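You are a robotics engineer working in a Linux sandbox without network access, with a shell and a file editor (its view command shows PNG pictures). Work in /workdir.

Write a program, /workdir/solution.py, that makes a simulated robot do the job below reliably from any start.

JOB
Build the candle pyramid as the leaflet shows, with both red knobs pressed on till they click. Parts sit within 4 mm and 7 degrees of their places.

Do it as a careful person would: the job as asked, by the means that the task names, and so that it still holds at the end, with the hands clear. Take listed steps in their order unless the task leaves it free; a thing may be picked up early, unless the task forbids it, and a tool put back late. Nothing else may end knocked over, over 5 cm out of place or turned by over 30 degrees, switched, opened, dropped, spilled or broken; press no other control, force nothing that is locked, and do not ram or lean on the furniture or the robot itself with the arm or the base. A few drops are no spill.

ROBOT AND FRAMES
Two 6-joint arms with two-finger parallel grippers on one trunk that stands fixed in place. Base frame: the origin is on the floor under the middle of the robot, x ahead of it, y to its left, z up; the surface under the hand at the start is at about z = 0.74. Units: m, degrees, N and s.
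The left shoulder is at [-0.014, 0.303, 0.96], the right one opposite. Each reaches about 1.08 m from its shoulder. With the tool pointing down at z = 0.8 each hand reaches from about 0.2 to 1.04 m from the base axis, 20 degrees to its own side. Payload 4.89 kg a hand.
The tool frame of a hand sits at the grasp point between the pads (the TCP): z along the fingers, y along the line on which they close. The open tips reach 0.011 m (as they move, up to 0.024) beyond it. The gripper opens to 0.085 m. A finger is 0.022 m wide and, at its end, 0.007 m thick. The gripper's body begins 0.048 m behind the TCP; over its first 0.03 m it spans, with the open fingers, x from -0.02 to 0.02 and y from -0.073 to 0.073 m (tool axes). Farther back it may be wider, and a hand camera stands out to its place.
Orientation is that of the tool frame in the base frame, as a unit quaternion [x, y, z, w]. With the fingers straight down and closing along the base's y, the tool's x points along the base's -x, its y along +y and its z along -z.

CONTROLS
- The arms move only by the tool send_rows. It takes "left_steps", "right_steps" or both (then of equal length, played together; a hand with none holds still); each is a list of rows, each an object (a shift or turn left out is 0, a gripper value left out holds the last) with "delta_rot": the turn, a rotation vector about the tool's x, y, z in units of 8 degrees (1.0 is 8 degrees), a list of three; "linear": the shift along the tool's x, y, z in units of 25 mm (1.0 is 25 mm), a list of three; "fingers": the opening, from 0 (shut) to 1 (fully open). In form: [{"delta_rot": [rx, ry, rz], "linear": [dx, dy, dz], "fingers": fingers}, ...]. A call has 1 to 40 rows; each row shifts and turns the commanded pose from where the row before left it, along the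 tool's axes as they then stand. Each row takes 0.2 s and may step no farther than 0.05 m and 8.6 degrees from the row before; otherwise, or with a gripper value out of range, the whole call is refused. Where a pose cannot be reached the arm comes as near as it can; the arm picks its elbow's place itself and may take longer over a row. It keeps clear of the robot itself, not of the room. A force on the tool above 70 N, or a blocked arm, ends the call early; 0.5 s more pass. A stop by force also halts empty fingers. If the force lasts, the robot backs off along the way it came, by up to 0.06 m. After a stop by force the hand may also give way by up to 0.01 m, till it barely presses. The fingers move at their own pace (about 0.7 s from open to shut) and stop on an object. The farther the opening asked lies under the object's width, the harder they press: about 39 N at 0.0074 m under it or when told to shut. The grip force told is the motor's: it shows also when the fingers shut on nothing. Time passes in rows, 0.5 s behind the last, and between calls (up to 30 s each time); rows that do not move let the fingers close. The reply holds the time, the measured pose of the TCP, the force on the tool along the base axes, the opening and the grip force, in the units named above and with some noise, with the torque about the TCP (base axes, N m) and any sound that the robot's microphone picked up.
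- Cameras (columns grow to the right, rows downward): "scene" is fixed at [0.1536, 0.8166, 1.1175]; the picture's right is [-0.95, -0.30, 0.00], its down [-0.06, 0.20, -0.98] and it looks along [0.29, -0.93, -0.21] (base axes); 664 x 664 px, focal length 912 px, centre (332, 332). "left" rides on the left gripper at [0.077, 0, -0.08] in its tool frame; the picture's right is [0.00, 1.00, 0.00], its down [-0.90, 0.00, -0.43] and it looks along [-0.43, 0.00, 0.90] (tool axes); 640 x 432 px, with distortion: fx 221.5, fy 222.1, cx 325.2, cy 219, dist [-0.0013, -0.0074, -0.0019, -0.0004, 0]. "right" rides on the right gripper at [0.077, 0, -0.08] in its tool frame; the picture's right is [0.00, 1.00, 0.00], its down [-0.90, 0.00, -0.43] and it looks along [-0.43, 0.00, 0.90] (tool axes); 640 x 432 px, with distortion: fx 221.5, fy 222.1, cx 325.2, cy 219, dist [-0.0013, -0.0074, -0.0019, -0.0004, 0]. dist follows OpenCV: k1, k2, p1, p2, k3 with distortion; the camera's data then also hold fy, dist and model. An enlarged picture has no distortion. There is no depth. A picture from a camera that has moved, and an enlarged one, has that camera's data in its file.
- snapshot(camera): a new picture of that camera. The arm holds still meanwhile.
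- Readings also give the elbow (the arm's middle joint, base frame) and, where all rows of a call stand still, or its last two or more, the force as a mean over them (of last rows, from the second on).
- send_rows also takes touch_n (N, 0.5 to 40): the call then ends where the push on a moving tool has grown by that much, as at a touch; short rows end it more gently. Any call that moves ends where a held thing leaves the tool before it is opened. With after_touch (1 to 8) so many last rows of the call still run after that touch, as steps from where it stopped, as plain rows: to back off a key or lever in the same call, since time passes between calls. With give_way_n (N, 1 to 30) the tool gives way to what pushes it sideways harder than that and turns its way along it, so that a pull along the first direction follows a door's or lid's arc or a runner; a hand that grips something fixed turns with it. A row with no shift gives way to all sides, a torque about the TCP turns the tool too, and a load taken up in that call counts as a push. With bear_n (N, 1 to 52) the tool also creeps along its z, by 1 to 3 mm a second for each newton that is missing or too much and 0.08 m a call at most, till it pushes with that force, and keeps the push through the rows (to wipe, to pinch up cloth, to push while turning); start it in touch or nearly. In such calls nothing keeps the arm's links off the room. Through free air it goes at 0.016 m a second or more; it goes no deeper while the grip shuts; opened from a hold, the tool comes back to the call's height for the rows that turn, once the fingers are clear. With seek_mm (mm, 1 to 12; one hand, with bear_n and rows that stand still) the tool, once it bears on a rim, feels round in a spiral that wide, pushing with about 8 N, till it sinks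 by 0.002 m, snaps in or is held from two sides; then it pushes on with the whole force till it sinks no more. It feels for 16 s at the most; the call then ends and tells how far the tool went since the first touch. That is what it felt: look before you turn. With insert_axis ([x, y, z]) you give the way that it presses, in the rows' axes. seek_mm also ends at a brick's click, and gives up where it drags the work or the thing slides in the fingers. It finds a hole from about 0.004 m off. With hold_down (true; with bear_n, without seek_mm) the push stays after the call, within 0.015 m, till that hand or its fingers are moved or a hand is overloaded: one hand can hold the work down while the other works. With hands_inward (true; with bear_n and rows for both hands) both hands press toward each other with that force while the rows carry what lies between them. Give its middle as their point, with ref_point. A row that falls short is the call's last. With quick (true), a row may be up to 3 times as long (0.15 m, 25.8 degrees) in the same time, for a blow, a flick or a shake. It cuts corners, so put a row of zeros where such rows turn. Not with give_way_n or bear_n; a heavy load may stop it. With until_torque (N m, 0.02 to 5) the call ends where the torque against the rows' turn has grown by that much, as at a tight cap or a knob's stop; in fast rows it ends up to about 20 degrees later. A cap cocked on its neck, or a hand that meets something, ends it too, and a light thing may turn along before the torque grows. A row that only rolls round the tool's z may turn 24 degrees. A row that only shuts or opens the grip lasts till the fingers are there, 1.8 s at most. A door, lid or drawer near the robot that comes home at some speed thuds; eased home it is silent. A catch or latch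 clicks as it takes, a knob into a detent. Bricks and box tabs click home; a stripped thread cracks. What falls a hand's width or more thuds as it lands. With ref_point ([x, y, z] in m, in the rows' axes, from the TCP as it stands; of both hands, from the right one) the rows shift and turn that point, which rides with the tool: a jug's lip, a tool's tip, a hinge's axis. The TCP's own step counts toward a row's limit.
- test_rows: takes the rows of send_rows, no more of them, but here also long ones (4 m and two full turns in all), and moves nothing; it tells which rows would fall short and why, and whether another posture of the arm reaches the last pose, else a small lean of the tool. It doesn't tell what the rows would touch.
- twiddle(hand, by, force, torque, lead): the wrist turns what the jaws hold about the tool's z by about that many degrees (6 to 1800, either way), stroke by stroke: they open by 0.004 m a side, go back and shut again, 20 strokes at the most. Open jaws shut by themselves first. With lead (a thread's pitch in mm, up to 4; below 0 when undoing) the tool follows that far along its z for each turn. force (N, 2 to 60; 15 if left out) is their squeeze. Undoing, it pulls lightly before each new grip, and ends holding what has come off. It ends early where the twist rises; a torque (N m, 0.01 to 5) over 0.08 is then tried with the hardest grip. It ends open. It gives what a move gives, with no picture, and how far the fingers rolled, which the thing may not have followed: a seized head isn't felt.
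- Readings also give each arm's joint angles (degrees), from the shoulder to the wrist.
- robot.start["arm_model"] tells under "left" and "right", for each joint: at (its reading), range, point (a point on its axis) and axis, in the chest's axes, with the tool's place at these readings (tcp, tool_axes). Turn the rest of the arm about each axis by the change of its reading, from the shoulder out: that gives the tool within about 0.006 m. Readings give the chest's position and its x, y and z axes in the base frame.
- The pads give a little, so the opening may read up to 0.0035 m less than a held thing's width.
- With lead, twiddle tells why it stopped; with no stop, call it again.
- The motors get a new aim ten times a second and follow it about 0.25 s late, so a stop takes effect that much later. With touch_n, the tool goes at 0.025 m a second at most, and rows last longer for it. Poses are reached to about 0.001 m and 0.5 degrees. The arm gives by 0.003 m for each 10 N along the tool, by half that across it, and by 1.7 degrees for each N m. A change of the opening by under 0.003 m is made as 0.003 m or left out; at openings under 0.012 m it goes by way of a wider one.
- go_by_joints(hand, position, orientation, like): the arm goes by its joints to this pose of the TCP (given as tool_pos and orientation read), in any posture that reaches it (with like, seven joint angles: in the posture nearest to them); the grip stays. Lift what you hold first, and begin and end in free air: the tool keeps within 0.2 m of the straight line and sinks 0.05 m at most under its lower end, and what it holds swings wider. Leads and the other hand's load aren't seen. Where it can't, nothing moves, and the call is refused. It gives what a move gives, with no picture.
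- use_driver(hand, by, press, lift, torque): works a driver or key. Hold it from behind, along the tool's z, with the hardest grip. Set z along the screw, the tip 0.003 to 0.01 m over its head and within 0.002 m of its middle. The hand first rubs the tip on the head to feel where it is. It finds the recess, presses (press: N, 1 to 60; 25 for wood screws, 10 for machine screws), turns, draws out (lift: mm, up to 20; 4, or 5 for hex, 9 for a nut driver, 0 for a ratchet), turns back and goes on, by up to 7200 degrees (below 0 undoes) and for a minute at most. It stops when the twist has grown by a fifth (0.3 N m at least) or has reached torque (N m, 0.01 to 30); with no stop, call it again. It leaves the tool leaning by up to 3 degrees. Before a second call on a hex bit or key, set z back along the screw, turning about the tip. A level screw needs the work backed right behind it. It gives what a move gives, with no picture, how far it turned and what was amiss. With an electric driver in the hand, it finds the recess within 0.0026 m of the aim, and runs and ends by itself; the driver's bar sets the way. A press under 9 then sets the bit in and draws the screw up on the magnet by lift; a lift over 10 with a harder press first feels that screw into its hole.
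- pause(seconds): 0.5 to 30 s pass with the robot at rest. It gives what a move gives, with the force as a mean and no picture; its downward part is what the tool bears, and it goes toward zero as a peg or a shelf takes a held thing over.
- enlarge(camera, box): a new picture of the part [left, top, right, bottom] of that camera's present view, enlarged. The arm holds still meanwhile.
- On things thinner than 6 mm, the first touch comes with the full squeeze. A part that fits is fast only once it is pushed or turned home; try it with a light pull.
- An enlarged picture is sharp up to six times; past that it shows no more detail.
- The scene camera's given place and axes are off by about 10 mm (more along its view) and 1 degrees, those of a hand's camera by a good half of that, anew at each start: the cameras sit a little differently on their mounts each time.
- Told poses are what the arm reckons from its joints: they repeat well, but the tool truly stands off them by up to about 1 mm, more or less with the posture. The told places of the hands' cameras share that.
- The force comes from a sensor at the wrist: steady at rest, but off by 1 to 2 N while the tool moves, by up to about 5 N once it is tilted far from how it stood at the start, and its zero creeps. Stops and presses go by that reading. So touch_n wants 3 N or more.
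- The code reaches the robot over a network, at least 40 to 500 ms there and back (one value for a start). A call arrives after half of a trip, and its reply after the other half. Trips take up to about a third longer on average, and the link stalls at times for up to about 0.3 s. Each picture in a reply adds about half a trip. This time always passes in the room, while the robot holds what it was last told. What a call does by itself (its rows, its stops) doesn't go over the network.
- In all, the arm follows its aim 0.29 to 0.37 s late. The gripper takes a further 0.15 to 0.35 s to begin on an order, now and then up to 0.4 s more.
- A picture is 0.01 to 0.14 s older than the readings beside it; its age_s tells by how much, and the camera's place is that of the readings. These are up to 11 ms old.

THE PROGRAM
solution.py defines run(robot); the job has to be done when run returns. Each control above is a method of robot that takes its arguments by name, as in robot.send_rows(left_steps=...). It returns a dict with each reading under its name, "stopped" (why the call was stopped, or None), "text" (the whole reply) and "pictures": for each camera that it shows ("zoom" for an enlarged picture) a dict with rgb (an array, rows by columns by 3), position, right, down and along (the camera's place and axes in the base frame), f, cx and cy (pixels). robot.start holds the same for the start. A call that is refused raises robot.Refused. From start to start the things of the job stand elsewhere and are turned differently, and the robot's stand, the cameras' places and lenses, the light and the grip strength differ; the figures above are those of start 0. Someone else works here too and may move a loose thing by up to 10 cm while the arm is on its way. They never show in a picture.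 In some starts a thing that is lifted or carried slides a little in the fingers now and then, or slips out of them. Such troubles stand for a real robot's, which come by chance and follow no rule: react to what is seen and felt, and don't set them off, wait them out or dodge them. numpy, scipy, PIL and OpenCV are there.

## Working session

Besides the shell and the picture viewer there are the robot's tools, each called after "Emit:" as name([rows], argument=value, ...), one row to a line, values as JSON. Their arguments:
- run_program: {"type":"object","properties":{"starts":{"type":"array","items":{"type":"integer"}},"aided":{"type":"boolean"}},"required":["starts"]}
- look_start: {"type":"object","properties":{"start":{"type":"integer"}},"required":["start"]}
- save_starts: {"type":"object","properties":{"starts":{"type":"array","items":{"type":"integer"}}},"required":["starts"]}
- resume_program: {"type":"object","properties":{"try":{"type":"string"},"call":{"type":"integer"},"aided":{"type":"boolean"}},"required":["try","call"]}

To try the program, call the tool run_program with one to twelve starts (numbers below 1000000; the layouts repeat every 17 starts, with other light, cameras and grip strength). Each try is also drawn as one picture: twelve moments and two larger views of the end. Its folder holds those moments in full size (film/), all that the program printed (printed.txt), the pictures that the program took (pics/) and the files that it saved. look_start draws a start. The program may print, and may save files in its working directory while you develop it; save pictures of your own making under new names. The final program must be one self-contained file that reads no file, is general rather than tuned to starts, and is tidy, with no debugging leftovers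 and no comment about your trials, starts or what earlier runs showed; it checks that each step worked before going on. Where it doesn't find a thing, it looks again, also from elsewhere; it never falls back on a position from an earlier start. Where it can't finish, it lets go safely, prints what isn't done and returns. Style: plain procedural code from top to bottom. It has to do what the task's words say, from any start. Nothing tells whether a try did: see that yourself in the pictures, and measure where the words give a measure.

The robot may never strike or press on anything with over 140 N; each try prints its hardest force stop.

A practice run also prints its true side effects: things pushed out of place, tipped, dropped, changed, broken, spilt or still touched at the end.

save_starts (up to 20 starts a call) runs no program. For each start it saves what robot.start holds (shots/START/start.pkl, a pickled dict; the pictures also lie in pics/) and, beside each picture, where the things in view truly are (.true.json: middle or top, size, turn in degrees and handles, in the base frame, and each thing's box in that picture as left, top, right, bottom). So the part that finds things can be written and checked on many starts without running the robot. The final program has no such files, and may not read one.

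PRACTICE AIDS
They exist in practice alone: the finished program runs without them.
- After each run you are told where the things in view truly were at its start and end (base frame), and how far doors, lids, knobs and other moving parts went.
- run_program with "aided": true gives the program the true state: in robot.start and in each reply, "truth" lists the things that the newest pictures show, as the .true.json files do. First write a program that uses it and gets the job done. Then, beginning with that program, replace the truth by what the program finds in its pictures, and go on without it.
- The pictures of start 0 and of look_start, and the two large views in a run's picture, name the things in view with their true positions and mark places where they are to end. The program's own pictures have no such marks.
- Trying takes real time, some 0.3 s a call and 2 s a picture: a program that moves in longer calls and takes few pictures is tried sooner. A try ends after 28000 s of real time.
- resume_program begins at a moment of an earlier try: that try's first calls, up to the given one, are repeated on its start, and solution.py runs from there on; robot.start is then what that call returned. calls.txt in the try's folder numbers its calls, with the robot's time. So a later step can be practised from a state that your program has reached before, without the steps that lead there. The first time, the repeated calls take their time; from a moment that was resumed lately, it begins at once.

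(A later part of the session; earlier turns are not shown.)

View /workdir/v/a.png

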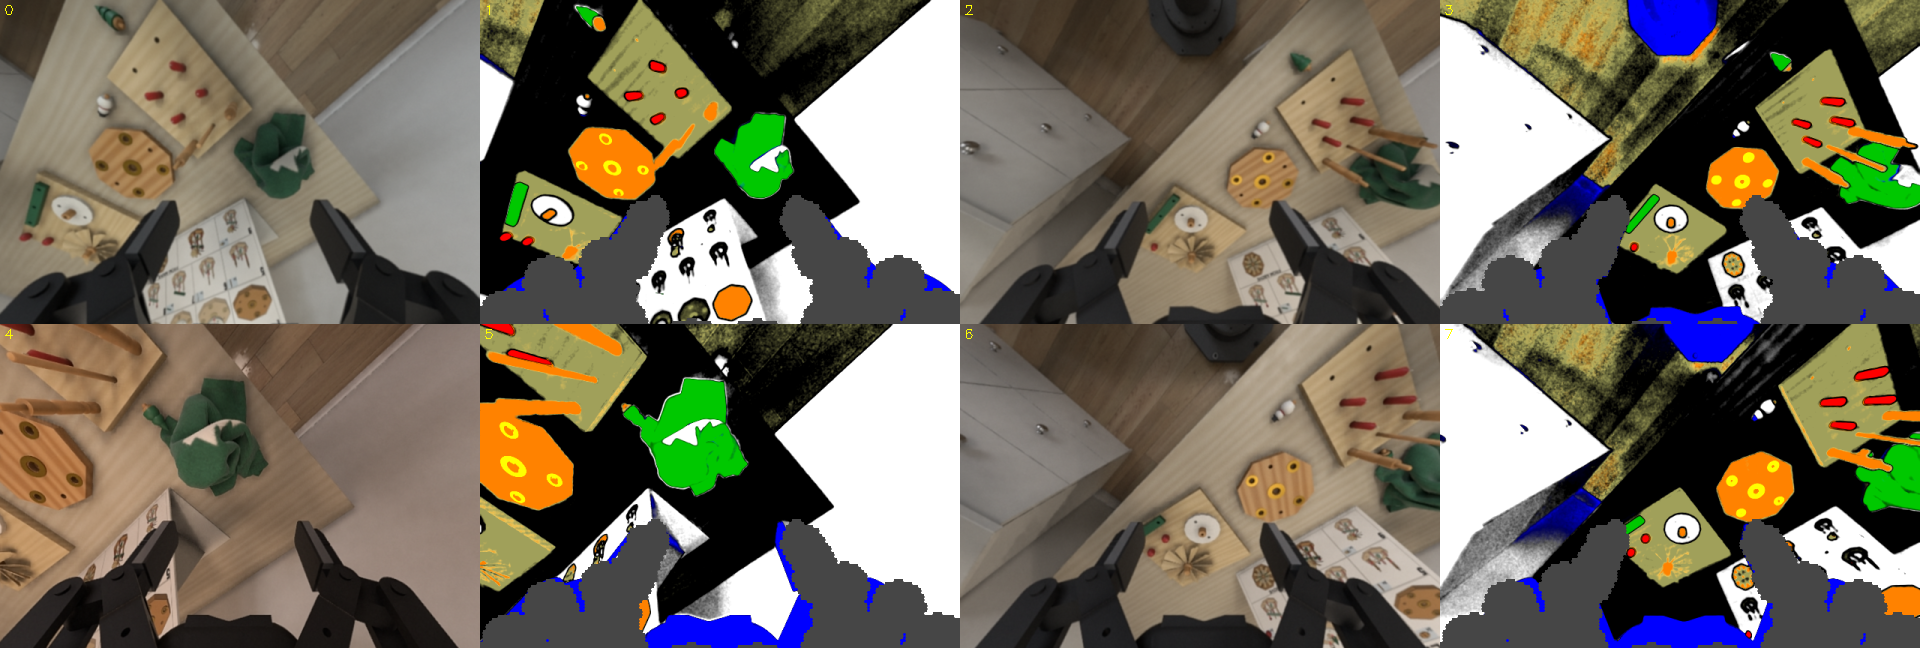

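```bash
cd /workdir/dev; ls -la; wc -l *.py; cat a_head.py b_shapes.py
```

```text
total 112
drwxr-xr-x 2 agent agent 4096 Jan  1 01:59 .
drwxr-xr-x 8 agent agent 4096 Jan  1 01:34 ..
-rw-r--r-- 1 agent agent 2408 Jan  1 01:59 a_head.py
-rw-r--r-- 1 agent agent 9061 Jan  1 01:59 b_shapes.py
-rw-r--r-- 1 agent agent 3797 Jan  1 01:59 c_arm.py
-rw-r--r-- 1 agent agent 8010 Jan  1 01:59 d_see.py
-rw-r--r-- 1 agent agent  831 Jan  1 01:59 dev.py
-rw-r--r-- 1 agent agent 1408 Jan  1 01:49 dev_log.py
-rw-r--r-- 1 agent agent 5762 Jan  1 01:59 e_find.py
-rw-r--r-- 1 agent agent  581 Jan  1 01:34 ex1.py
-rw-r--r-- 1 agent agent 2139 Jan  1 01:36 ex2.py
-rw-r--r-- 1 agent agent 1033 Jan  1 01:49 ex3.py
-rw-r--r-- 1 agent agent  655 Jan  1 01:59 ex4.py
-rw-r--r-- 1 agent agent 3279 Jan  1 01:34 ex_lib.py
-rw-r--r-- 1 agent agent 3829 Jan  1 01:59 f_start.py
-rw-r--r-- 1 agent agent 1470 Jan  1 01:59 off.py
-rw-r--r-- 1 agent agent 4477 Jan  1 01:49 p0_head.py
-rw-r--r-- 1 agent agent 3690 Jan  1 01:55 p1_fit.py
-rw-r--r-- 1 agent agent 3043 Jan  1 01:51 t1.py
-rw-r--r-- 1 agent agent 1869 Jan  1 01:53 t2.py
-rw-r--r-- 1 agent agent 1086 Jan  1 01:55 t3.py
-rw-r--r-- 1 agent agent 3291 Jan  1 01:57 t4.py
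-rw-r--r-- 1 agent agent 1046 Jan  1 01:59 t5.py
   89 a_head.py
  167 b_shapes.py
   77 c_arm.py
  145 d_see.py
   15 dev.py
   21 dev_log.py
  106 e_find.py
   12 ex1.py
   40 ex2.py
   17 ex3.py
   14 ex4.py
   62 ex_lib.py
   76 f_start.py
   24 off.py
  131 p0_head.py
   74 p1_fit.py
   53 t1.py
   36 t2.py
   19 t3.py
   53 t4.py
   15 t5.py
 1246 total
"""Build the candle pyramid: turntable, figures, candles, pillars, spindle, beam, knobs, vane wheel.

Poses are 4 x 4 matrices in the base frame, in metres; shapes are given in millimetres. A part's
frame lies in the middle of its lower end, with z along its axis.
"""
import itertools

import cv2
import numpy as np
from scipy import ndimage
from scipy.optimize import least_squares
from scipy.spatial import cKDTree
from scipy.spatial.transform import Rotation

MM = 0.001
X, Y, Z = np.eye(3)
HANDS = ('left', 'right')
SIDE = {'left': -1, 'right': 1}
TABLE, BOARD, BASE = 0.740, 0.758, 0.760
RED, GREEN, ORANGE, WHITE, BLACK, PALE, BRASS = range(7)

command, reading, shoulder, mount, table_colour, world = {}, {}, {}, {}, {}, {}
parts = []


class Trouble(Exception):
    """A step did not work out."""


# ---------------------------------------------------------------- geometry

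def unit(v):
    v = np.asarray(v, float)
    return v / np.maximum(np.linalg.norm(v, axis=-1, keepdims=True), 1e-12)


def turn(axis, degrees):
    x, y, z = unit(axis)
    cross, a = np.array([[0, -z, y], [z, 0, -x], [-y, x, 0]]), np.radians(degrees)
    return np.eye(3) + np.sin(a) * cross + (1 - np.cos(a)) * cross @ cross


def frame(position=(0, 0, 0), axes=np.eye(3)):
    pose = np.eye(4)
    pose[:3, :3], pose[:3, 3] = axes, position
    return pose


def shifted(pose, shift):
    return frame(pose[:3, 3] + shift, pose[:3, :3])


def nudged(pose, step):
    return pose @ frame(step[:3], Rotation.from_rotvec(step[3:]).as_matrix())


def inv(pose):
    return frame(-pose[:3, :3].T @ pose[:3, 3], pose[:3, :3].T)


def carry(pose, points):
    return np.asarray(points, float) @ pose[:3, :3].T + pose[:3, 3]


def heading(v):
    return np.degrees(np.arctan2(v[1], v[0]))


def toward(degrees):
    return np.array([np.cos(np.radians(degrees)), np.sin(np.radians(degrees)), 0])


def wrap(angle, period=360):
    return (angle + period / 2) % period - period / 2


def angle_between(a, b):
    return np.degrees(np.arccos(np.clip(unit(a) @ unit(b), -1, 1)))


def apart(a, b):
    """Distance between two poses, seen from above."""
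    return np.linalg.norm((a - b)[:2, 3])


def pointing(yaw, lean=0.0, roll=0.0):
    """Tool axes with the fingers down, leaning toward the heading yaw; the camera is behind them at roll 0."""
    return turn(Z, yaw) @ np.diag([-1.0, 1, -1]) @ turn(Y, -lean) @ turn(Z, roll)


# ---------------------------------------------------------------- shapes

def circle(x, y, z, radius, n=32):
    """Points and tangents of a level circle."""
    a = np.arange(n) * 2 * np.pi / n
    ring = np.column_stack([np.cos(a), np.sin(a), 0 * a])
    return np.hstack([[x, y, z] + radius * ring, ring[:, [1, 0, 2]] * [-1, 1, 0]])


def lines(corners, n=10, closed=True):
    """Points and tangents along the lines from corner to corner."""
    corners, t = np.asarray(corners, float), (np.arange(n)[:, None] + 0.5) / n
    ends = zip(corners if closed else corners[:-1], np.roll(corners, -1, 0))
    return np.vstack([np.hstack([a + (b - a) * t, np.tile(unit(b - a), (n, 1))]) for a, b in ends])


def rectangle(half_x, half_y, z):
    return [(half_x, half_y, z), (-half_x, half_y, z), (-half_x, -half_y, z), (half_x, -half_y, z)]


def regular(n, radius, z, first=0.0):
    return [radius * toward(first + 360 * k / n) + z * Z for k in range(n)]


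def grid(*ranges, step=2.0):
    axes = [np.linspace(a, b, int(np.ceil((b - a) / step)) + 1) for a, b in ranges]
    return np.stack(np.meshgrid(*axes), -1).reshape(-1, len(axes))


def box_skin(half_x, half_y, low, high, step=2.0):
    points = grid((-half_x, half_x), (-half_y, half_y), (low, high), step=step)
    return points[(abs(points[:, 0]) == half_x) | (abs(points[:, 1]) == half_y) | np.isin(points[:, 2], (low, high))]


def turned_skin(profile, step=2.0):
    corners = np.array([(0, profile[0][1]), *profile, (0, profile[-1][1])], float)
    rings = [np.linspace(a, b, int(np.linalg.norm(b - a) / step) + 2)[1:] for a, b in zip(corners, corners[1:])]
    return np.vstack([circle(0, 0, z, r, int(2 * np.pi * r / step) + 1)[:, :3] for r, z in np.vstack(rings)])


def turned_outline(profile, eye, creases=()):
    """Points and tangents of the outline that a turned shape shows to the eye, and of the creases at these heights."""
    profile = np.array([(0, profile[0][1]), *profile, (0, profile[-1][1])], float)
    along = unit(np.diff(profile, axis=0))
    normals, bearing, far = along[:, ::-1] * [1, -1], np.arctan2(eye[1], eye[0]), np.hypot(eye[0], eye[1])
    spacing = max(1.0, (profile[-1, 1] - profile[0, 1]) / 70)
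    curves = []
    for i, (nr, nz) in enumerate(normals):
        (r, z), end = profile[i], profile[i + 1]
        grazing = (nr * r - nz * (eye[2] - z)) / max(nr * far, 1e-9)
        n = int(np.linalg.norm(end - profile[i]) / spacing)
        if abs(grazing) < 1 and n:
            line = profile[i] + (end - profile[i]) * (np.arange(n)[:, None] + 0.5) / n
            for a in bearing + np.arccos(grazing) * np.array([1, -1]):
                plane = np.array([[np.cos(a), np.sin(a), 0], Z])
                curves.append(np.hstack([line @ plane, np.tile(along[i] @ plane, (n, 1))]))
        if i:
            ring = circle(0, 0, z, r, int(np.clip(6 * r / spacing, 32, 64)))
            below, above = ((ring[:, :2] @ eye[:2] / r - r) * m[0] + (eye[2] - z) * m[1] > 0 for m in normals[i - 1:i + 1])
            bulges = normals[i - 1] @ along[i] < 0
            curves.append(ring[(below != above) & bulges | (below | above) & (z in creases)])
    return unhidden(np.vstack(curves), profile, eye)


def unhidden(curves, profile, eye):
    """Those points of the curves that the turned shape does not hide from the eye."""
    profile = np.array(profile, float)
    ray = curves[:, None, :3] + unit(eye - curves[:, :3])[:, None] * np.geomspace(0.7, 120, 40)[:, None]
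    radius = np.interp(ray[..., 2], profile[:, 1] + 1e-4 * np.arange(len(profile)), profile[:, 0], left=0, right=0)
    return curves[~(np.hypot(ray[..., 0], ray[..., 1]) < radius - 0.1).any(1)]


def facing(curves, eye):
    """Tells where the outer side of an anticlockwise level curve faces the eye."""
    return (np.cross(curves[:, 3:], Z) * (eye - curves[:, :3])).sum(1) > 0


CUPS = [(51, 51), (-51, 51), (-51, -51), (51, -51)]
POSTS = [(70, 0), (-70, 0)]
NICHES = [(0, 33), (0, -33)]
PEG = [(3, 0), (4, 1.3), (4, 7)]
PROFILE = {
    'tree': PEG + [(9, 7), (9, 12), (13, 12), (13, 21), (8, 28), (11, 28), (11, 33), (5, 41), (7.5, 41), (1, 55)],
    'snowman': PEG + [(9, 7), (10, 10), (12.5, 14), (12.5, 22), (10.5, 26.3), (7.5, 29), (8.5, 30.5), (7.3, 32),
                      (8.5, 34.5), (9, 37.7), (8.1, 40.8), (6.2, 43.6), (9, 43.6), (9, 45.5), (6, 45.5), (6, 53)],
    'candle': [(5.8, 0), (7, 2.2), (7, 57), (2, 63), (0.65, 63), (0.65, 69)],
    'pillar': [(3.7, 0), (4.85, 1.8), (4.85, 10), (9, 10), (9, 21), (7.5, 25.6), (9, 31.5), (7.5, 37.5), (9, 43), (9, 75),
               (7.5, 80), (9, 85), (9, 110), (4, 110), (4, 130), (2.7, 132)],
    'spindle': [(3, 0), (4, 1.5), (4, 138.5), (3, 140)],
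    'turntable': [(8.6, 0), (10, 2), (10, 10), (49, 10), (49, 19), (11, 19), (11, 38), (10, 39)],
    'knob': [(8, 0), (11, 4), (12, 9), (11, 14), (9, 18), (3, 21)],
    'wheel': [(14, 0), (14, 20), (9, 22), (9, 38.7), (7.7, 40)]}
CREASES = {'tree': (12,), 'snowman': (29, 32)}
VANE = [(15, -2.8, 8.4), (77, -12.5, 1.9), (82, 0, 10.6), (77, 12.5, 19.3), (15, 2.8, 12.6)]
PLATE = {'small board': (110, 80), 'large board': (150, 130)}
LEAFLET = np.array([(0, 210, 2), (0, -210, 2), (148.5, -210, 259.2), (148.5, 210, 259.2)])


def outline(kind, eye):
    """Points (mm) and tangents of the edges that a thing shows to an eye at this place in its frame."""
    if kind == 'base':
        rings = [(x, y, 1.4, 14.9, 7.6) for x, y in CUPS] + [(0, 0, 2.2, 21.9, 10.7)]
        outer, inner = (np.vstack([circle(*ring[:3], ring[k]) for ring in rings]) for k in (3, 4))
        return np.vstack([outer[~facing(outer, eye)], inner[facing(inner, eye)], lines(regular(8, 99.55, 0, 22.5), 14),
                          *[circle(x, y, 0, 5.15) for x, y in POSTS]])
    if kind in PLATE:
        return lines(rectangle(*PLATE[kind], 0), 40)
    if kind == 'leaflet':
        return lines(LEAFLET, 40)
    if kind == 'beam':
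        top, low = lines(rectangle(85, 12, 12), 24), lines(rectangle(85, 12, 0), 24)
        return np.vstack([top[~facing(top, eye)], low[facing(low, eye)], *[circle(x, 0, 12, 4.8) for x in (-70, 0, 70)]])
    if kind == 'turntable':
        hub = PROFILE[kind][5:]
        disc = np.vstack([lines(regular(16, 50, 19), 5), *[circle(x, y, 19, 4.5) for x, y in NICHES]])
        return np.vstack([turned_outline(hub, eye, (19,)), circle(0, 0, 39, 4.5), unhidden(disc, hub, eye)])
    curves = turned_outline(PROFILE[kind], eye, CREASES.get(kind, ()))
    if kind == 'wheel':
        vanes = np.vstack([lines(np.array(VANE) @ turn(Z, 36 * k).T, 4, closed=False) for k in range(10)])
        return np.vstack([curves[curves[:, 2] > 15], unhidden(vanes, PROFILE[kind], eye)])
    return curves


def make_skin(kind):
    """Points (m) all over a thing's surface."""
    if kind == 'base':
        points = grid((-92, 92), (-92, 92), (1, 1), step=2.5)
        rim = [lines(regular(8, 99.55, z, 22.5), 32)[:, :3] for z in (0, -4, -8, -12, -16)]
        return np.vstack([points[abs(points[:, :2]).sum(1) < 130], *rim]) * MM
    if kind in PLATE:
        points = box_skin(*PLATE[kind], -18, 0, 2.5)
        return points[points[:, 2] > -18] * MM
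    if kind == 'leaflet':
        return (LEAFLET[1] + grid((0, 1), (0, 1), step=0.015) @ (LEAFLET[[0, 2]] - LEAFLET[1])) * MM
    if kind == 'beam':
        return box_skin(85, 12, 0, 12) * MM
    points = turned_skin(PROFILE[kind])
    if kind == 'wheel':
        vane = np.vstack([np.linspace(VANE[0], VANE[1], 20) * (1 - t) + np.linspace(VANE[4], VANE[3], 20) * t
                          for t in np.linspace(0, 1, 7)] + [VANE])
        points = np.vstack([points] + [vane @ turn(Z, 36 * k).T for k in range(10)])
    return points * MM


SKIN = {kind: make_skin(kind) for kind in [*PROFILE, *PLATE, 'beam', 'base', 'leaflet']}
CAMERA = frame([0.077, 0, -0.0796], np.column_stack([Y, unit([-0.9028, 0, -0.43]), unit([-0.43, 0, 0.9028])]))


def finger_reach(width):
    """How far the finger tips stand beyond the TCP at this opening."""
    return np.interp(width, [0.008, 0.026, 0.038, 0.060, 0.085], [0.024, 0.0232, 0.022, 0.018, 0.011])


def hand_balls(width):
    """The gripper as balls (x, y, z, radius) in the tool frame."""
    half, tip = width / 2 / MM, finger_reach(width) / MM
    finger = [(x, half + 3.5, tip - z, 3.5) for x in (-7.5, -2.5, 2.5, 7.5) for z in (3.5, 8, 13, 20, 27, 34)]
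    finger += [(x, half + 9.5, tip - z, 4) for x in (-4, 4) for z in (10.5, 17, 24, 31, 38)]
    for x, t in itertools.product((-10, 10), np.linspace(0, 1, 5)):
        finger += [(x, half + 8 + t * (6 - half), tip - 45 - t * (tip + 36), 8),
                   (x, half + 23 + t * (37 - 0.8 * half), tip - 53 - t * (35 + 0.3 * half), 9)]
    finger += [(x, y, -z, 15) for x in (-4, 4) for y, z in ((9, 63), (28, 82), (12, 88))]
    body = [(0, 0, -z, 40) for z in (128, 150, 175, 200)] + [(*(24 * toward(a))[:2], -116, 15) for a in range(0, 360, 45)]
    body += [(82, 0, -102, 21), (52, 0, -116, 12), (-44, 0, -96, 21), (-44, 0, -114, 21)]
    return np.vstack([finger, np.multiply(finger, [1, -1, 1, 1]), body]) * MM
```

```bash
cd /workdir/dev; cat c_arm.py d_see.py
```

```text
# ---------------------------------------------------------------- the arms

def posture(hand, pose):
    """The arm's swing and its wrist's pitch, bend and roll at a tool pose, its stretch, and the lower links as balls."""
    side, (x, _, z, tcp) = SIDE[hand], pose[:3].T
    wrist = tcp - 0.242 * z
    out = wrist - shoulder[hand]
    swing = heading(out) - side * np.degrees(np.arcsin(min(1, 0.134 / np.hypot(out[0], out[1]))))
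    ahead, across = toward(swing), toward(swing + 90)
    link = unit([z[1] * across[2] - z[2] * across[1], z[2] * across[0], z[0] * across[1] - z[1] * across[0]])
    far, high = (out - 0.1 * link) @ ahead, (out - 0.1 * link)[2]
    stretch = np.hypot(far, high)
    pitch = np.degrees(np.arctan2(-link[2], link @ ahead))
    roll = side * np.degrees(np.arctan2(pose[:3, 1] @ link, -x @ link))
    angles = np.array([swing, pitch, angle_between(side * z, across), roll])
    slope = np.arctan2(high, far) - np.arccos(np.clip((stretch ** 2 + 0.392 ** 2 - 0.425 ** 2) / (0.784 * stretch), -1, 1))
    joint, forearm = wrist - 0.1 * link, np.cos(slope) * ahead + np.sin(slope) * Z
    centres = [wrist, wrist + 0.03 * link, joint, joint - side * 0.06 * across]
    centres += [joint - side * 0.127 * across - t * forearm for t in (0, 0.08, 0.16, 0.24)]
    return angles, stretch, np.column_stack([centres, np.full(len(centres), 0.058)])


def posture_axes(hand, angles):
    swing, pitch, bend, roll = angles
    return turn(Z, swing) @ turn(Y, pitch) @ turn(X, SIDE[hand] * (90 - bend)) @ pointing(0, 0, SIDE[hand] * roll)


def reachable(hand, pose, spare=0.0):
    (swing, pitch, bend, roll), stretch, _ = posture(hand, pose)
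    return (0.28 + spare < stretch < 0.810 - spare and abs(swing) < 75 and abs(pitch) < 80 and 25 < bend < 155
            and abs(roll) < 173 - 500 * spare)


def note(reply):
    for hand in HANDS:
        axes = Rotation.from_quat(reply[hand + '_orientation']).as_matrix()
        reading[hand] = dict(pose=frame(reply[hand + '_tool_pos'], axes), width=reply[hand + '_gripper_width'],
                             force=np.array(reply[hand + '_contact_force']))
    return reply


def route(hand, start, goal, step=0.04):
    """Poses along the straight line from start to goal, with the wrist's joints turning evenly."""
    a, b = posture(hand, start)[0], posture(hand, goal)[0]
    n = int(np.linalg.norm((goal - start)[:3, 3]) / step) + 1
    while True:
        poses = [frame(start[:3, 3] + (goal - start)[:3, 3] * t, posture_axes(hand, a + (b - a) * t))
                 for t in np.arange(1, n + 1) / n]
        widest = max(np.arccos(min(1, ((p * q)[:3, :3].sum() - 1) / 2)) for p, q in zip([start] + poses, poses))
        if widest < np.radians(8.4):
            return poses
        n = max(n + 1, int(n * widest / np.radians(8.4)))


def send(robot, hand, poses, width=None, rest=0, **options):
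    """Runs the tool through the poses, then through so many rows of rest."""
    rows, last = [], command[hand]
    for pose in poses:
        step = inv(last) @ pose
        rows.append({'linear': (step[:3, 3] / 0.025).tolist(),
                     'delta_rot': (Rotation.from_matrix(step[:3, :3]).as_rotvec(degrees=True) / 8).tolist()})
        last = pose
    rows += [{'linear': [0, 0, 0]} for _ in range(rest)]
    if width is not None:
        rows[0]['fingers'] = min(1.0, width / 0.085)
    for first in range(0, len(rows), 40):
        reply = note(robot.send_rows(**{hand + '_steps': rows[first:first + 40]}, **options))
        if reply['stopped']:
            break
    command[hand] = reading[hand]['pose'] if reply['stopped'] or 'bear_n' in options else last
    return reply


def go(robot, hand, goal, step=0.04, **options):
    return send(robot, hand, route(hand, command[hand], goal, step), **options)


# ---------------------------------------------------------------- pictures

def as_view(hand, picture):
    tool = reading[hand]['pose']
    return dict(hand=hand, tool=tool, camera=tool @ mount[hand], width=reading[hand]['width'], f=picture['f'],
                centre=np.array([picture['cx'], picture['cy']]) - 0.5,
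                image=cv2.GaussianBlur(picture['rgb'].astype(np.float32), (0, 0), 0.7) + 8)


def project(view, points):
    local = carry(inv(view['camera']), points)
    return view['centre'] + view['f'] * local[..., :2] / np.maximum(local[..., 2:], 0.01)


def look(robot, hand, points=None, margin=0.012):
    """An undistorted picture from a hand's camera: all of its view, or enlarged on these points."""
    lens = robot.start['pictures'][hand]
    low, high = np.zeros(2), np.array(lens['rgb'].shape[1::-1], float)
    if points is not None:
        local = carry(inv(reading[hand]['pose'] @ mount[hand]), points)
        local = local[local[:, 2] > 0.03]
        pixels = np.array([lens['cx'], lens['cy']]) + lens['f'] * local[:, :2] / local[:, 2:]
        pad = lens['f'] * margin / np.median(local[:, 2])
        low, high = np.clip(pixels.min(0) - pad, low, high - 60), np.clip(pixels.max(0) + pad, low + 60, high)
    box = [int(low[0]), int(low[1]), int(high[0]), int(high[1])]
    return as_view(hand, robot.enlarge(camera=hand, box=box)['pictures']['zoom'])


def aimed(point, distance, axes):
    """The tool pose with these axes whose camera looks at the point from this far."""
    return frame(point - axes @ (distance * CAMERA[:3, 2] + CAMERA[:3, 3]), axes)


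def sample(image, pixels):
    flat = pixels.reshape(-1, pixels.shape[-2], 2).astype(np.float32)
    values = cv2.remap(image, flat, None, cv2.INTER_LINEAR, borderMode=cv2.BORDER_REPLICATE)
    return values.reshape(pixels.shape[:-1] + image.shape[2:])


def depth_map(view, others=()):
    """How near the view's own gripper and the other things are, at a quarter of the picture's size."""
    balls = hand_balls(view['width'])
    balls[:, :3] = carry(view['tool'], balls[:, :3])
    skins = [carry(thing['pose'], SKIN[thing['kind']][::2]) for thing in others]
    balls = np.vstack([balls] + [np.column_stack([skin, np.full(len(skin), 2 * MM)]) for skin in skins])
    depth, pixels = carry(inv(view['camera']), balls[:, :3])[:, 2], project(view, balls[:, :3]) / 4
    size = view['f'] * balls[:, 3] / np.maximum(depth, 0.01) / 4
    near = np.full((view['image'].shape[0] // 4 + 1, view['image'].shape[1] // 4 + 1), 9, np.float32)
    shown = np.flatnonzero((depth > 0.04) & (abs(pixels - np.divide(near.shape[::-1], 2)).max(1) < 100 + size))
    for i in shown[np.argsort(-depth[shown])]:
        cv2.circle(near, (round(pixels[i, 0]), round(pixels[i, 1])), int(size[i] + 1), float(depth[i]), -1)
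    return near


def in_sight(view, near, points):
    pixels, depth = project(view, points), carry(inv(view['camera']), points)[:, 2]
    inside = (pixels > 5).all(1) & (pixels < np.subtract(view['image'].shape[1::-1], 6)).all(1) & (depth > 0.04)
    cells = np.where(inside[:, None], pixels / 4 + 0.5, 0).astype(int)
    return inside & (near[cells[:, 1], cells[:, 0]] > depth - 0.004)


# ---------------------------------------------------------------- fitting a shape to the edges in pictures

MIX = np.array([[1 / 3, 1 / 3, 1 / 3], [2, -2, 0], [0, 1.5, -1.5]], np.float32)


def edge_profiles(view, pixels, normals, reach):
    """Offsets along each normal, and how sharply brightness and colour change there."""
    offsets = np.arange(-np.ceil(reach) - 3, np.ceil(reach) + 3.1, 0.5)
    line, along = pixels[:, None] + offsets[:, None] * normals[:, None], normals[:, None, ::-1] * [1, -1]
    profile = np.mean([sample(view['image'], line + k * along) for k in (-1.5, 0, 1.5)], axis=0)
    slope = 2 * ndimage.gaussian_filter1d(profile, 1.5, axis=1, order=1) / ndimage.gaussian_filter1d(profile, 8, axis=1)
    return offsets, np.linalg.norm(slope @ MIX.T, axis=2)


def contour(kind, pose, view, near, anchor):
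    """The visible edge points of a thing, their pixels and normals, and their shift for a nudge of the anchor."""
    curves = outline(kind, carry(inv(pose), view['camera'][:3, 3]) / MM)
    points = carry(pose, curves[:, :3] * MM)
    shown = in_sight(view, near, points)
    points, tangents = points[shown], curves[shown, 3:] @ pose[:3, :3].T
    pixels = project(view, points)
    normals = unit(project(view, points + 1e-4 * tangents) - pixels)[:, ::-1] * [1, -1]
    moves = [np.tile(axis, (len(points), 1)) for axis in anchor[:3, :3].T]
    moves += [np.cross(axis, points - anchor[:3, 3]) for axis in anchor[:3, :3].T]
    slopes = np.column_stack([((project(view, points + 1e-5 * m) - pixels) * normals).sum(1) / 1e-5 for m in moves])
    return pixels, normals, slopes


def edge_peaks(offsets, strength, reach):
    """For each profile the offset and strength of the sharpest edge near its middle."""
    rated = np.sqrt(strength) * np.exp(-0.5 * (offsets / reach) ** 2)
    crest = (strength[:, 1:-1] > strength[:, :-2]) & (strength[:, 1:-1] >= strength[:, 2:])
    best, rows = (rated[:, 1:-1] * crest).argmax(1) + 1, np.arange(len(strength))
    a, b, c = (strength[rows, best + k] for k in (-1, 0, 1))
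    return offsets[best] + 0.25 * np.clip((c - a) / np.maximum(2 * b - a - c, 1e-9), -1, 1), b


def fit(kind, pose, views, slack, anchor=None, others=()):
    """Moves a thing's pose onto the edges in the views; returns it and the share of its outline that was found.

    slack is how far off the pose may be, in mm along and degrees about the axes of the anchor.
    """
    anchor = pose if anchor is None else anchor
    sigma, local = np.r_[np.multiply(slack[:3], MM), np.radians(slack[3:])] + 1e-7, inv(anchor) @ pose
    nears = [depth_map(view, others) for view in views]

    def contours(step):
        moved = nudged(anchor, step)
        found = [(view, *contour(kind, moved @ local, view, near, moved)) for view, near in zip(views, nears)]
        return [c for c in found if len(c[1]) >= 8]

    def refine(step, reaches):
        share = 0.0
        for reach in reaches:
            found = contours(step)
            if not found:
                return 0.0, step
            peaks = [edge_peaks(*edge_profiles(view, pixels, normals, reach), reach) for view, pixels, normals, _ in found]
            (miss, strength), slopes = np.hstack(peaks), np.vstack([c[3] for c in found])
            trust, change = np.clip((strength - 0.012) / 0.03, 0, 1), np.zeros(6)
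            for _ in range(4):
                weight = trust / (1 + ((miss - slopes @ change) / (0.3 * reach)) ** 2) ** 2 / 4
                normal = slopes.T @ (weight[:, None] * slopes) + np.diag(sigma ** -2)
                change = np.linalg.solve(normal, slopes.T @ (weight * miss) - step / sigma ** 2)
            step, share = step + change, np.mean(trust * (abs(miss - slopes @ change) < 1.0))
        return share, step

    # Many random poses are rated on the edge profiles, and the best few are refined.
    trials, rating = np.random.default_rng(0).normal(size=(3000, 6)) * sigma, np.zeros(3000)
    trials[0], blur = 0, 1.5
    for view, pixels, normals, slopes in contours(np.zeros(6)):
        shifts = trials @ slopes.T
        reach = min(60, np.percentile(abs(shifts), 99) + 2)
        offsets, strength = edge_profiles(view, pixels, normals, reach)
        blur = max(blur, reach / 10)
        strength = ndimage.maximum_filter1d(np.minimum(strength, 0.08), int(reach / 5) + 1, axis=1)
        cells = np.clip(np.round((shifts - offsets[0]) * 2), 0, len(offsets) - 1).astype(int)
        rating += ndimage.gaussian_filter1d(strength, reach / 10 + 1, axis=1)[np.arange(len(pixels)), cells].sum(1)
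    starts = [trials[0], *trials[np.argsort(-rating)[:4]]]
    step = max((refine(start, (2 * blur, 1.4 * blur, blur, 2)) for start in starts), key=lambda result: result[0])[1]
    share, step = refine(step, (2, 1.5, 1.5))
    return nudged(anchor, step) @ local, share
```

```bash
cd /workdir/dev; cat e_find.py f_start.py dev.py ex4.py off.py; cat ../mont.py; ls ../runs ../shots | head -80
```

```text
# ---------------------------------------------------------------- finding things by their colours

CELL = 0.0025


def tints(image):
    """Log brightness, red over green, and green over blue."""
    r, g, b = cv2.split(np.log(image))
    return cv2.merge([(r + g + b) / 3, r - g, g - b])


def learn_table_colour(view):
    """The table is the commonest pale, warm colour in a picture of it."""
    tint = tints(view['image'])[:260:2, ::2].reshape(-1, 3)
    tint = tint[(tint[:, 0] > np.percentile(tint[:, 0], 35)) & (tint[:, 2] > 0.09) & (tint[:, 2] < 0.22)]
    colour = np.median(tint, 0)
    for _ in range(5):
        colour = np.median(tint[(abs(tint - colour) < [0.3, 0.03, 0.035]).all(1)], 0)
    table_colour[view['hand']] = colour


def colours(view):
    """For each pixel how much it is of each of the colours, and last whether the gripper leaves it free."""
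    if 'colours' not in view:
        light, red, yellow = cv2.split(tints(view['image']) - table_colour[view['hand']])

        def over(value, low, high):
            return np.clip((value - low) / (high - low), 0, 1)
        free = cv2.erode(np.uint8(depth_map(view) > 1), np.ones((3, 3), np.uint8))
        free = cv2.resize(free, None, fx=4, fy=4)[:light.shape[0], :light.shape[1]]
        layers = [over(red - yellow, 0.2, 0.5) * over(red, 0.25, 0.45),
                  over(red, -0.15, -0.35),
                  over(red, 0.08, 0.15) * over(yellow, 0.08, 0.17) * over(red - yellow, 0.3, 0.15),
                  over(red + yellow, -0.04, -0.12) * over(red, -0.25, -0.15) * over(light, -0.75, -0.45),
                  over(light, -0.6, -1.0) * over(abs(red + 0.08), 0.3, 0.2) * over(yellow, 0.05, -0.05),
                  over(yellow, 0.04, 0.1) * over(red, 0.15, 0.1) * over(red, -0.1, -0.02) * over(yellow, 0.45, 0.35),
                  over(yellow - red, 0.3, 0.5) * over(red, -0.15, -0.05), np.ones_like(red)]
        view['colours'] = cv2.merge([np.float32(layer * free) for layer in layers])
    return view['colours']


def atlas(views, centre, half):
    """A square of the table, on which level slices through the views are drawn as they are needed."""
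    return dict(views=views, corner=np.subtract(centre[:2], half), size=int(2 * half / CELL), slices={})


def level_slice(chart, z):
    """The colours that the views show, on average, at each point of the chart at this height."""
    level = round(z / 0.004)
    if level not in chart['slices']:
        total = np.zeros((chart['size'], chart['size'], 8), np.float32)
        for view in chart['views']:
            back = inv(view['camera'])
            lens = np.array([[view['f'], 0, view['centre'][0]], [0, view['f'], view['centre'][1]], [0, 0, 1]])
            plane = lens @ np.column_stack([back[:3, 1] * CELL, back[:3, 0] * CELL, carry(back, [*chart['corner'], level * 0.004])])
            steps = np.arange(chart['size'])
            depth = np.float32(plane[2, 2] + plane[2, 0] * steps + plane[2, 1] * steps[:, None])
            seen = cv2.warpPerspective(colours(view), plane, total.shape[:2], flags=cv2.INTER_LINEAR | cv2.WARP_INVERSE_MAP)
            total += seen * (depth > 0.05)[..., None]
        chart['slices'][level] = np.uint8(255 * total[..., :7] / (total[..., 7:] + 0.2)).transpose(2, 0, 1).copy()
    return chart['slices'][level]


def marks(points, colour, weight):
    """Points (mm) of a pattern that should have a colour, or with a weight below zero should not."""
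    return [(*point[:3], colour, weight / len(points)) for point in points]


def match(chart, pattern, attitudes, count=1, spacing=0.02):
    """The best places for a pattern of marks in any of the attitudes, as (score, pose), best first."""
    pattern, size = np.array(pattern), chart['size']
    best, which = np.zeros((size, size), np.float32), np.zeros((size, size), int)
    for k, attitude in enumerate(attitudes):
        score = np.zeros((size, size), np.float32)
        for point, (colour, weight) in zip(carry(attitude, pattern[:, :3] * MM), pattern[:, 3:]):
            i, j = np.round(point[:2] / CELL).astype(int)
            layer = level_slice(chart, max(point[2], TABLE))[int(colour), max(i, 0):size + min(i, 0), max(j, 0):size + min(j, 0)]
            score[max(-i, 0):size - max(i, 0), max(-j, 0):size - max(j, 0)] += np.float32(weight / 255) * layer
        which[score > best] = k
        best = np.maximum(best, score)
    found = []
    for _ in range(count):
        i, j = np.unravel_index(best.argmax(), best.shape)
        found.append((float(best[i, j]), shifted(attitudes[which[i, j]], [*(chart['corner'] + CELL * np.array([i, j])), 0])))
        cv2.circle(best, (int(j), int(i)), int(spacing / CELL), 0, -1)
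    return found


def find_base(views, others=()):
    """The base's pose as these views show it, or None."""
    chart = atlas(views, [0.6, 0], 0.6)
    rim = regular(8, 82, 0, 22.5)
    rough = marks(rim + regular(4, 62, 0, 90), ORANGE, 1) + marks(regular(16, 118, -20), ORANGE, -1)
    score, pose = match(chart, rough, [frame(BASE * Z)])[0]
    if score < 0.3:
        return None
    cups = [(x + dx, y + dy, 1) for x, y in CUPS for dx, dy, _ in regular(4, 11, 0)]
    pattern = marks(cups, BRASS, 1) + marks([(0, 72, 0), (0, -72, 0), (82, 0, 0), (-82, 0, 0)], ORANGE, 0.3)
    score, pose = match(atlas(views, pose[:3, 3], 0.12), pattern, [frame(BASE * Z, turn(Z, a)) for a in range(0, 90, 3)])[0]
    fits = [fit('base', pose @ frame(axes=turn(Z, a)), views, (3, 3, 3, 0.3, 0.3, 1.5), others=others) for a in (0, 90)]
    holes = [sum(np.mean(sample(view['image'], project(view, carry(p, np.pad(POSTS, ((0, 0), (0, 1))) * MM))[None])) for view in views)
             for p, _ in fits]
    pose, share = fits[np.argmin(holes)]
    return pose if share > 0.3 else None


# ---------------------------------------------------------------- getting ready

def wake(robot):
    note(robot.start)
    parts.clear()
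    world.clear()
    for hand in HANDS:
        command[hand], mount[hand] = reading[hand]['pose'], CAMERA
        shoulder[hand] = np.add(robot.start['chest position'], robot.start['arm_model'][hand]['point'][0])


def fly(robot, hand, goal, **options):
    """Goes to a pose over the top of everything on the table."""
    start = command[hand]
    rise = 0.3 * apart(start, goal)
    middle = route(hand, start, goal, 10)
    top = max(start[2, 3], goal[2, 3])
    ends = [frame([*p[:2, 3], min(top, p[2, 3] + 0.2)], p[:3, :3]) for p in (start, goal)]
    poses = route(hand, start, goal)
    return send(robot, hand, poses, rest=2, **options)


def parking(hand):
    swing = np.clip(heading(world['base'][:3, 3] - shoulder[hand]) - 65 * SIDE[hand], -55, 30)
    return frame([*(shoulder[hand] + 0.42 * toward(swing))[:2], 1.06], pointing(swing))


def calibrate(robot, hand):
    """Looks at the base from several sides and works out how the camera really sits on the hand."""
    middle, seen = world['base'][:3, 3], []
    yaw = heading(middle - shoulder[hand]) - 9 * SIDE[hand]
    for roll, lean, distance in ((0, 25, 0.34), (-80, 0, 0.27), (-150, 0, 0.30), (0, -15, 0.24), (80, 0, 0.27), (150, 10, 0.30)):
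        poses = [aimed(middle, distance + extra, pointing(yaw, lean + more, roll)) for more in (0, 10, 20, 30, 40) for extra in (0, 0.04, 0.08)]
        poses = [p for p in poses if reachable(hand, p, 0.01) and p[2, 3] > 0.925]
        if not poses:
            continue
        fly(robot, hand, poses[0])
        view = look(robot, hand, carry(world['base'], SKIN['base']), 0.02)
        pose = find_base([view])
        if pose is None:
            continue
        pose, share = fit('base', pose, [view], (1, 1, 2, 0.7, 0.7, 0.3))
        if abs(wrap(heading(pose[:3, 0]) - heading(world['base'][:3, 0]))) > 90:
            pose = pose @ frame(axes=turn(Z, 180))
        seen.append((view['tool'], inv(view['camera']) @ pose))
        world['base'] = pose
        log('cal', hand, roll, poses[0][:3, 3], pose[:3, 3], share)
    if len(seen) < 3:
        raise Trouble(f'the {hand} camera could not be calibrated')
    level = frame([*world['base'][:2, 3], BASE], turn(Z, heading(world['base'][:3, 0])))

    def misfit(x):
        base = nudged(level, np.r_[x[6:9], 0, 0, x[9]])
        errors = [inv(base) @ tool @ nudged(CAMERA, x[:6]) @ local for tool, local in seen]
        errors = [np.r_[e[:3, 3] / 0.00015, Rotation.from_matrix(e[:3, :3]).as_rotvec(degrees=True) / [0.12, 0.12, 0.06]] for e in errors]
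        return np.r_[np.ravel(errors), x[:3] / 0.007, x[3:6] / 0.01, x[8] / 0.0005]
    result = least_squares(misfit, np.zeros(10), loss='soft_l1', f_scale=2, x_scale='jac')
    mount[hand], world['base'] = nudged(CAMERA, result.x[:6]), nudged(level, np.r_[result.x[6:9], 0, 0, result.x[9]])
    log('mount', hand, result.x[:3] / MM, np.degrees(result.x[3:6]), world['base'][:3, 3], heading(world['base'][:3, 0]), np.sqrt(np.mean(result.fun ** 2)))


def overview(robot, hand):
    """Whole pictures from above this hand's side of the base."""
    middle, views = world['base'][:3, 3], []
    back = heading(-middle)
    for angle, far in ((0, 0.2), (50, 0.3), (100, 0.3), (130, 0.14)):
        spot = np.r_[(middle + far * toward(back + SIDE[hand] * angle))[:2], 1.03]
        yaw = heading(spot - shoulder[hand]) - 10 * SIDE[hand]
        poses = [frame(spot - pull * toward(yaw), pointing(yaw, lean)) for pull, lean in ((0, -10), (0, 0), (0.04, 5), (0.1, 10), (0.16, 15))]
        poses = [p for p in poses if reachable(hand, p, 0.01)]
        if poses:
            fly(robot, hand, poses[0])
            views.append(look(robot, hand))
    return views


import pickle, time, os
np.set_printoptions(precision=4, suppress=True, linewidth=200)
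T0 = [time.time(), 0.0, 0]
def log(*a):
    print(f'[{T0[1]:.0f}|{time.time()-T0[0]:.0f}]', *[round(float(x), 4) if isinstance(x, (float, np.floating)) else x for x in a], flush=True)
_as_view, _note = as_view, note
def note(reply):
    T0[1] = reply['time']; return _note(reply)
def as_view(hand, picture):
    v = _as_view(hand, picture); T0[2] += 1; v['n'] = T0[2]
    d = {k: x for k, x in v.items() if k != 'image'}
    d.update(world={k: x for k, x in world.items() if isinstance(x, np.ndarray) and x.shape == (4, 4)}, parts=[{k: x for k, x in p.items()} for p in parts], table=dict(table_colour), time=T0[1])
    cv2.imwrite(f'v{T0[2]:03d}.png', picture['rgb'][:, :, ::-1]); pickle.dump(d, open(f'v{T0[2]:03d}.pkl', 'wb'))
    return v
def run(robot):
    wake(robot)
    views = [look(robot, hand) for hand in HANDS]
    for view in views:
        learn_table_colour(view)
    found = [find_base([view]) for view in views]
    log(table_colour, [None if f is None else f[:3, 3] for f in found])
    world['base'] = [f for f in found if f is not None][0]
    fly(robot, 'left', parking('left'))
    for hand in ('right', 'left'):
        calibrate(robot, hand)
        log('overview', hand, [v['n'] for v in overview(robot, hand)])
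        fly(robot, hand, parking(hand))
    pickle.dump(dict(mount=mount, base=world['base'], table=table_colour, shoulder=shoulder), open('state.pkl', 'wb'))
import glob,sys,pickle,json,time
for _f in sorted(glob.glob('/workdir/dev/[a-k]_*.py')): exec(compile(open(_f).read(),_f,'exec'))
np.set_printoptions(precision=4,suppress=True,linewidth=200)
def log(*a): print(*[round(float(x),4) if isinstance(x,(float,np.floating)) else x for x in a])
shoulder.update(left=np.array([.06,.42,.96]),right=np.array([.06,-.42,.96])); mount.update(left=CAMERA,right=CAMERA)
def load(run,n):
    f=glob.glob(f'/workdir/runs/{run}/v{n:03d}.pkl')[0]
    d=pickle.load(open(f,'rb')); d['rgb']=cv2.imread(f[:-4]+'.png')[:,:,::-1].copy()
    d['image']=cv2.GaussianBlur(d['rgb'].astype(np.float32),(0,0),0.7)+8
    return d
def draw(view,pts,im=None,col=(0,255,0),scale=1):
    if im is None: im=cv2.resize(view['rgb'][:,:,::-1],None,fx=scale,fy=scale,interpolation=cv2.INTER_CUBIC)
    for u in project(view,pts): cv2.circle(im,tuple(np.round(((u+.5)*scale-.5)*16).astype(int).clip(-99999,99999).tolist()),12,col,-1,cv2.LINE_AA,4)
    return im
def overlay(view,kind,pose,im=None,col=(255,255,0),scale=1,others=()):
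    P=carry(pose,outline(kind,carry(inv(pose),view['camera'][:3,3])/MM)[:,:3]*MM)
    return draw(view,P[in_sight(view,depth_map(view,others),P)],im,col,scale)
def truth(s):
    T={}
    for c in ('scene','left','right'):
        for t in json.load(open(f'/workdir/shots/{s%17}/pics/000_{c}.true.json'))['things']: T[(t['name'],tuple(t['centre']))]=t
    return list(T.values())
sys.path.append('/workdir')
from mont import mont
import sys, cv2, numpy as np
def mont(files, out, cols=3, w=640, labels=None):
    ims=[]
    for i,f in enumerate(files):
        im=cv2.imread(f) if isinstance(f,str) else f
        h=int(im.shape[0]*w/im.shape[1]); im=cv2.resize(im,(w,h),interpolation=cv2.INTER_AREA if w<im.shape[1] else cv2.INTER_CUBIC)
        lab = labels[i] if labels else (f[-40:] if isinstance(f,str) else str(i))
        cv2.putText(im,lab,(4,14),0,0.45,(0,255,255),1)
        ims.append(im)
    H=max(i.shape[0] for i in ims)
    ims=[cv2.copyMakeBorder(i,0,H-i.shape[0],0,0,0) for i in ims]
    while len(ims)%cols: ims.append(np.zeros_like(ims[0]))
    cv2.imwrite(out,np.vstack([np.hstack(ims[i:i+cols]) for i in range(0,len(ims),cols)]))
if __name__=='__main__':
    mont(sys.argv[4:],sys.argv[1],int(sys.argv[2]),int(sys.argv[3]))
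../runs:
002_start0
003_start7
005_start1
006_start13
007_start1
007_start18

../shots:
0
1
10
1002
11
12
13
14
15
16
17
19
2
25
3
36
4
5
5007
6
7
8
9
```

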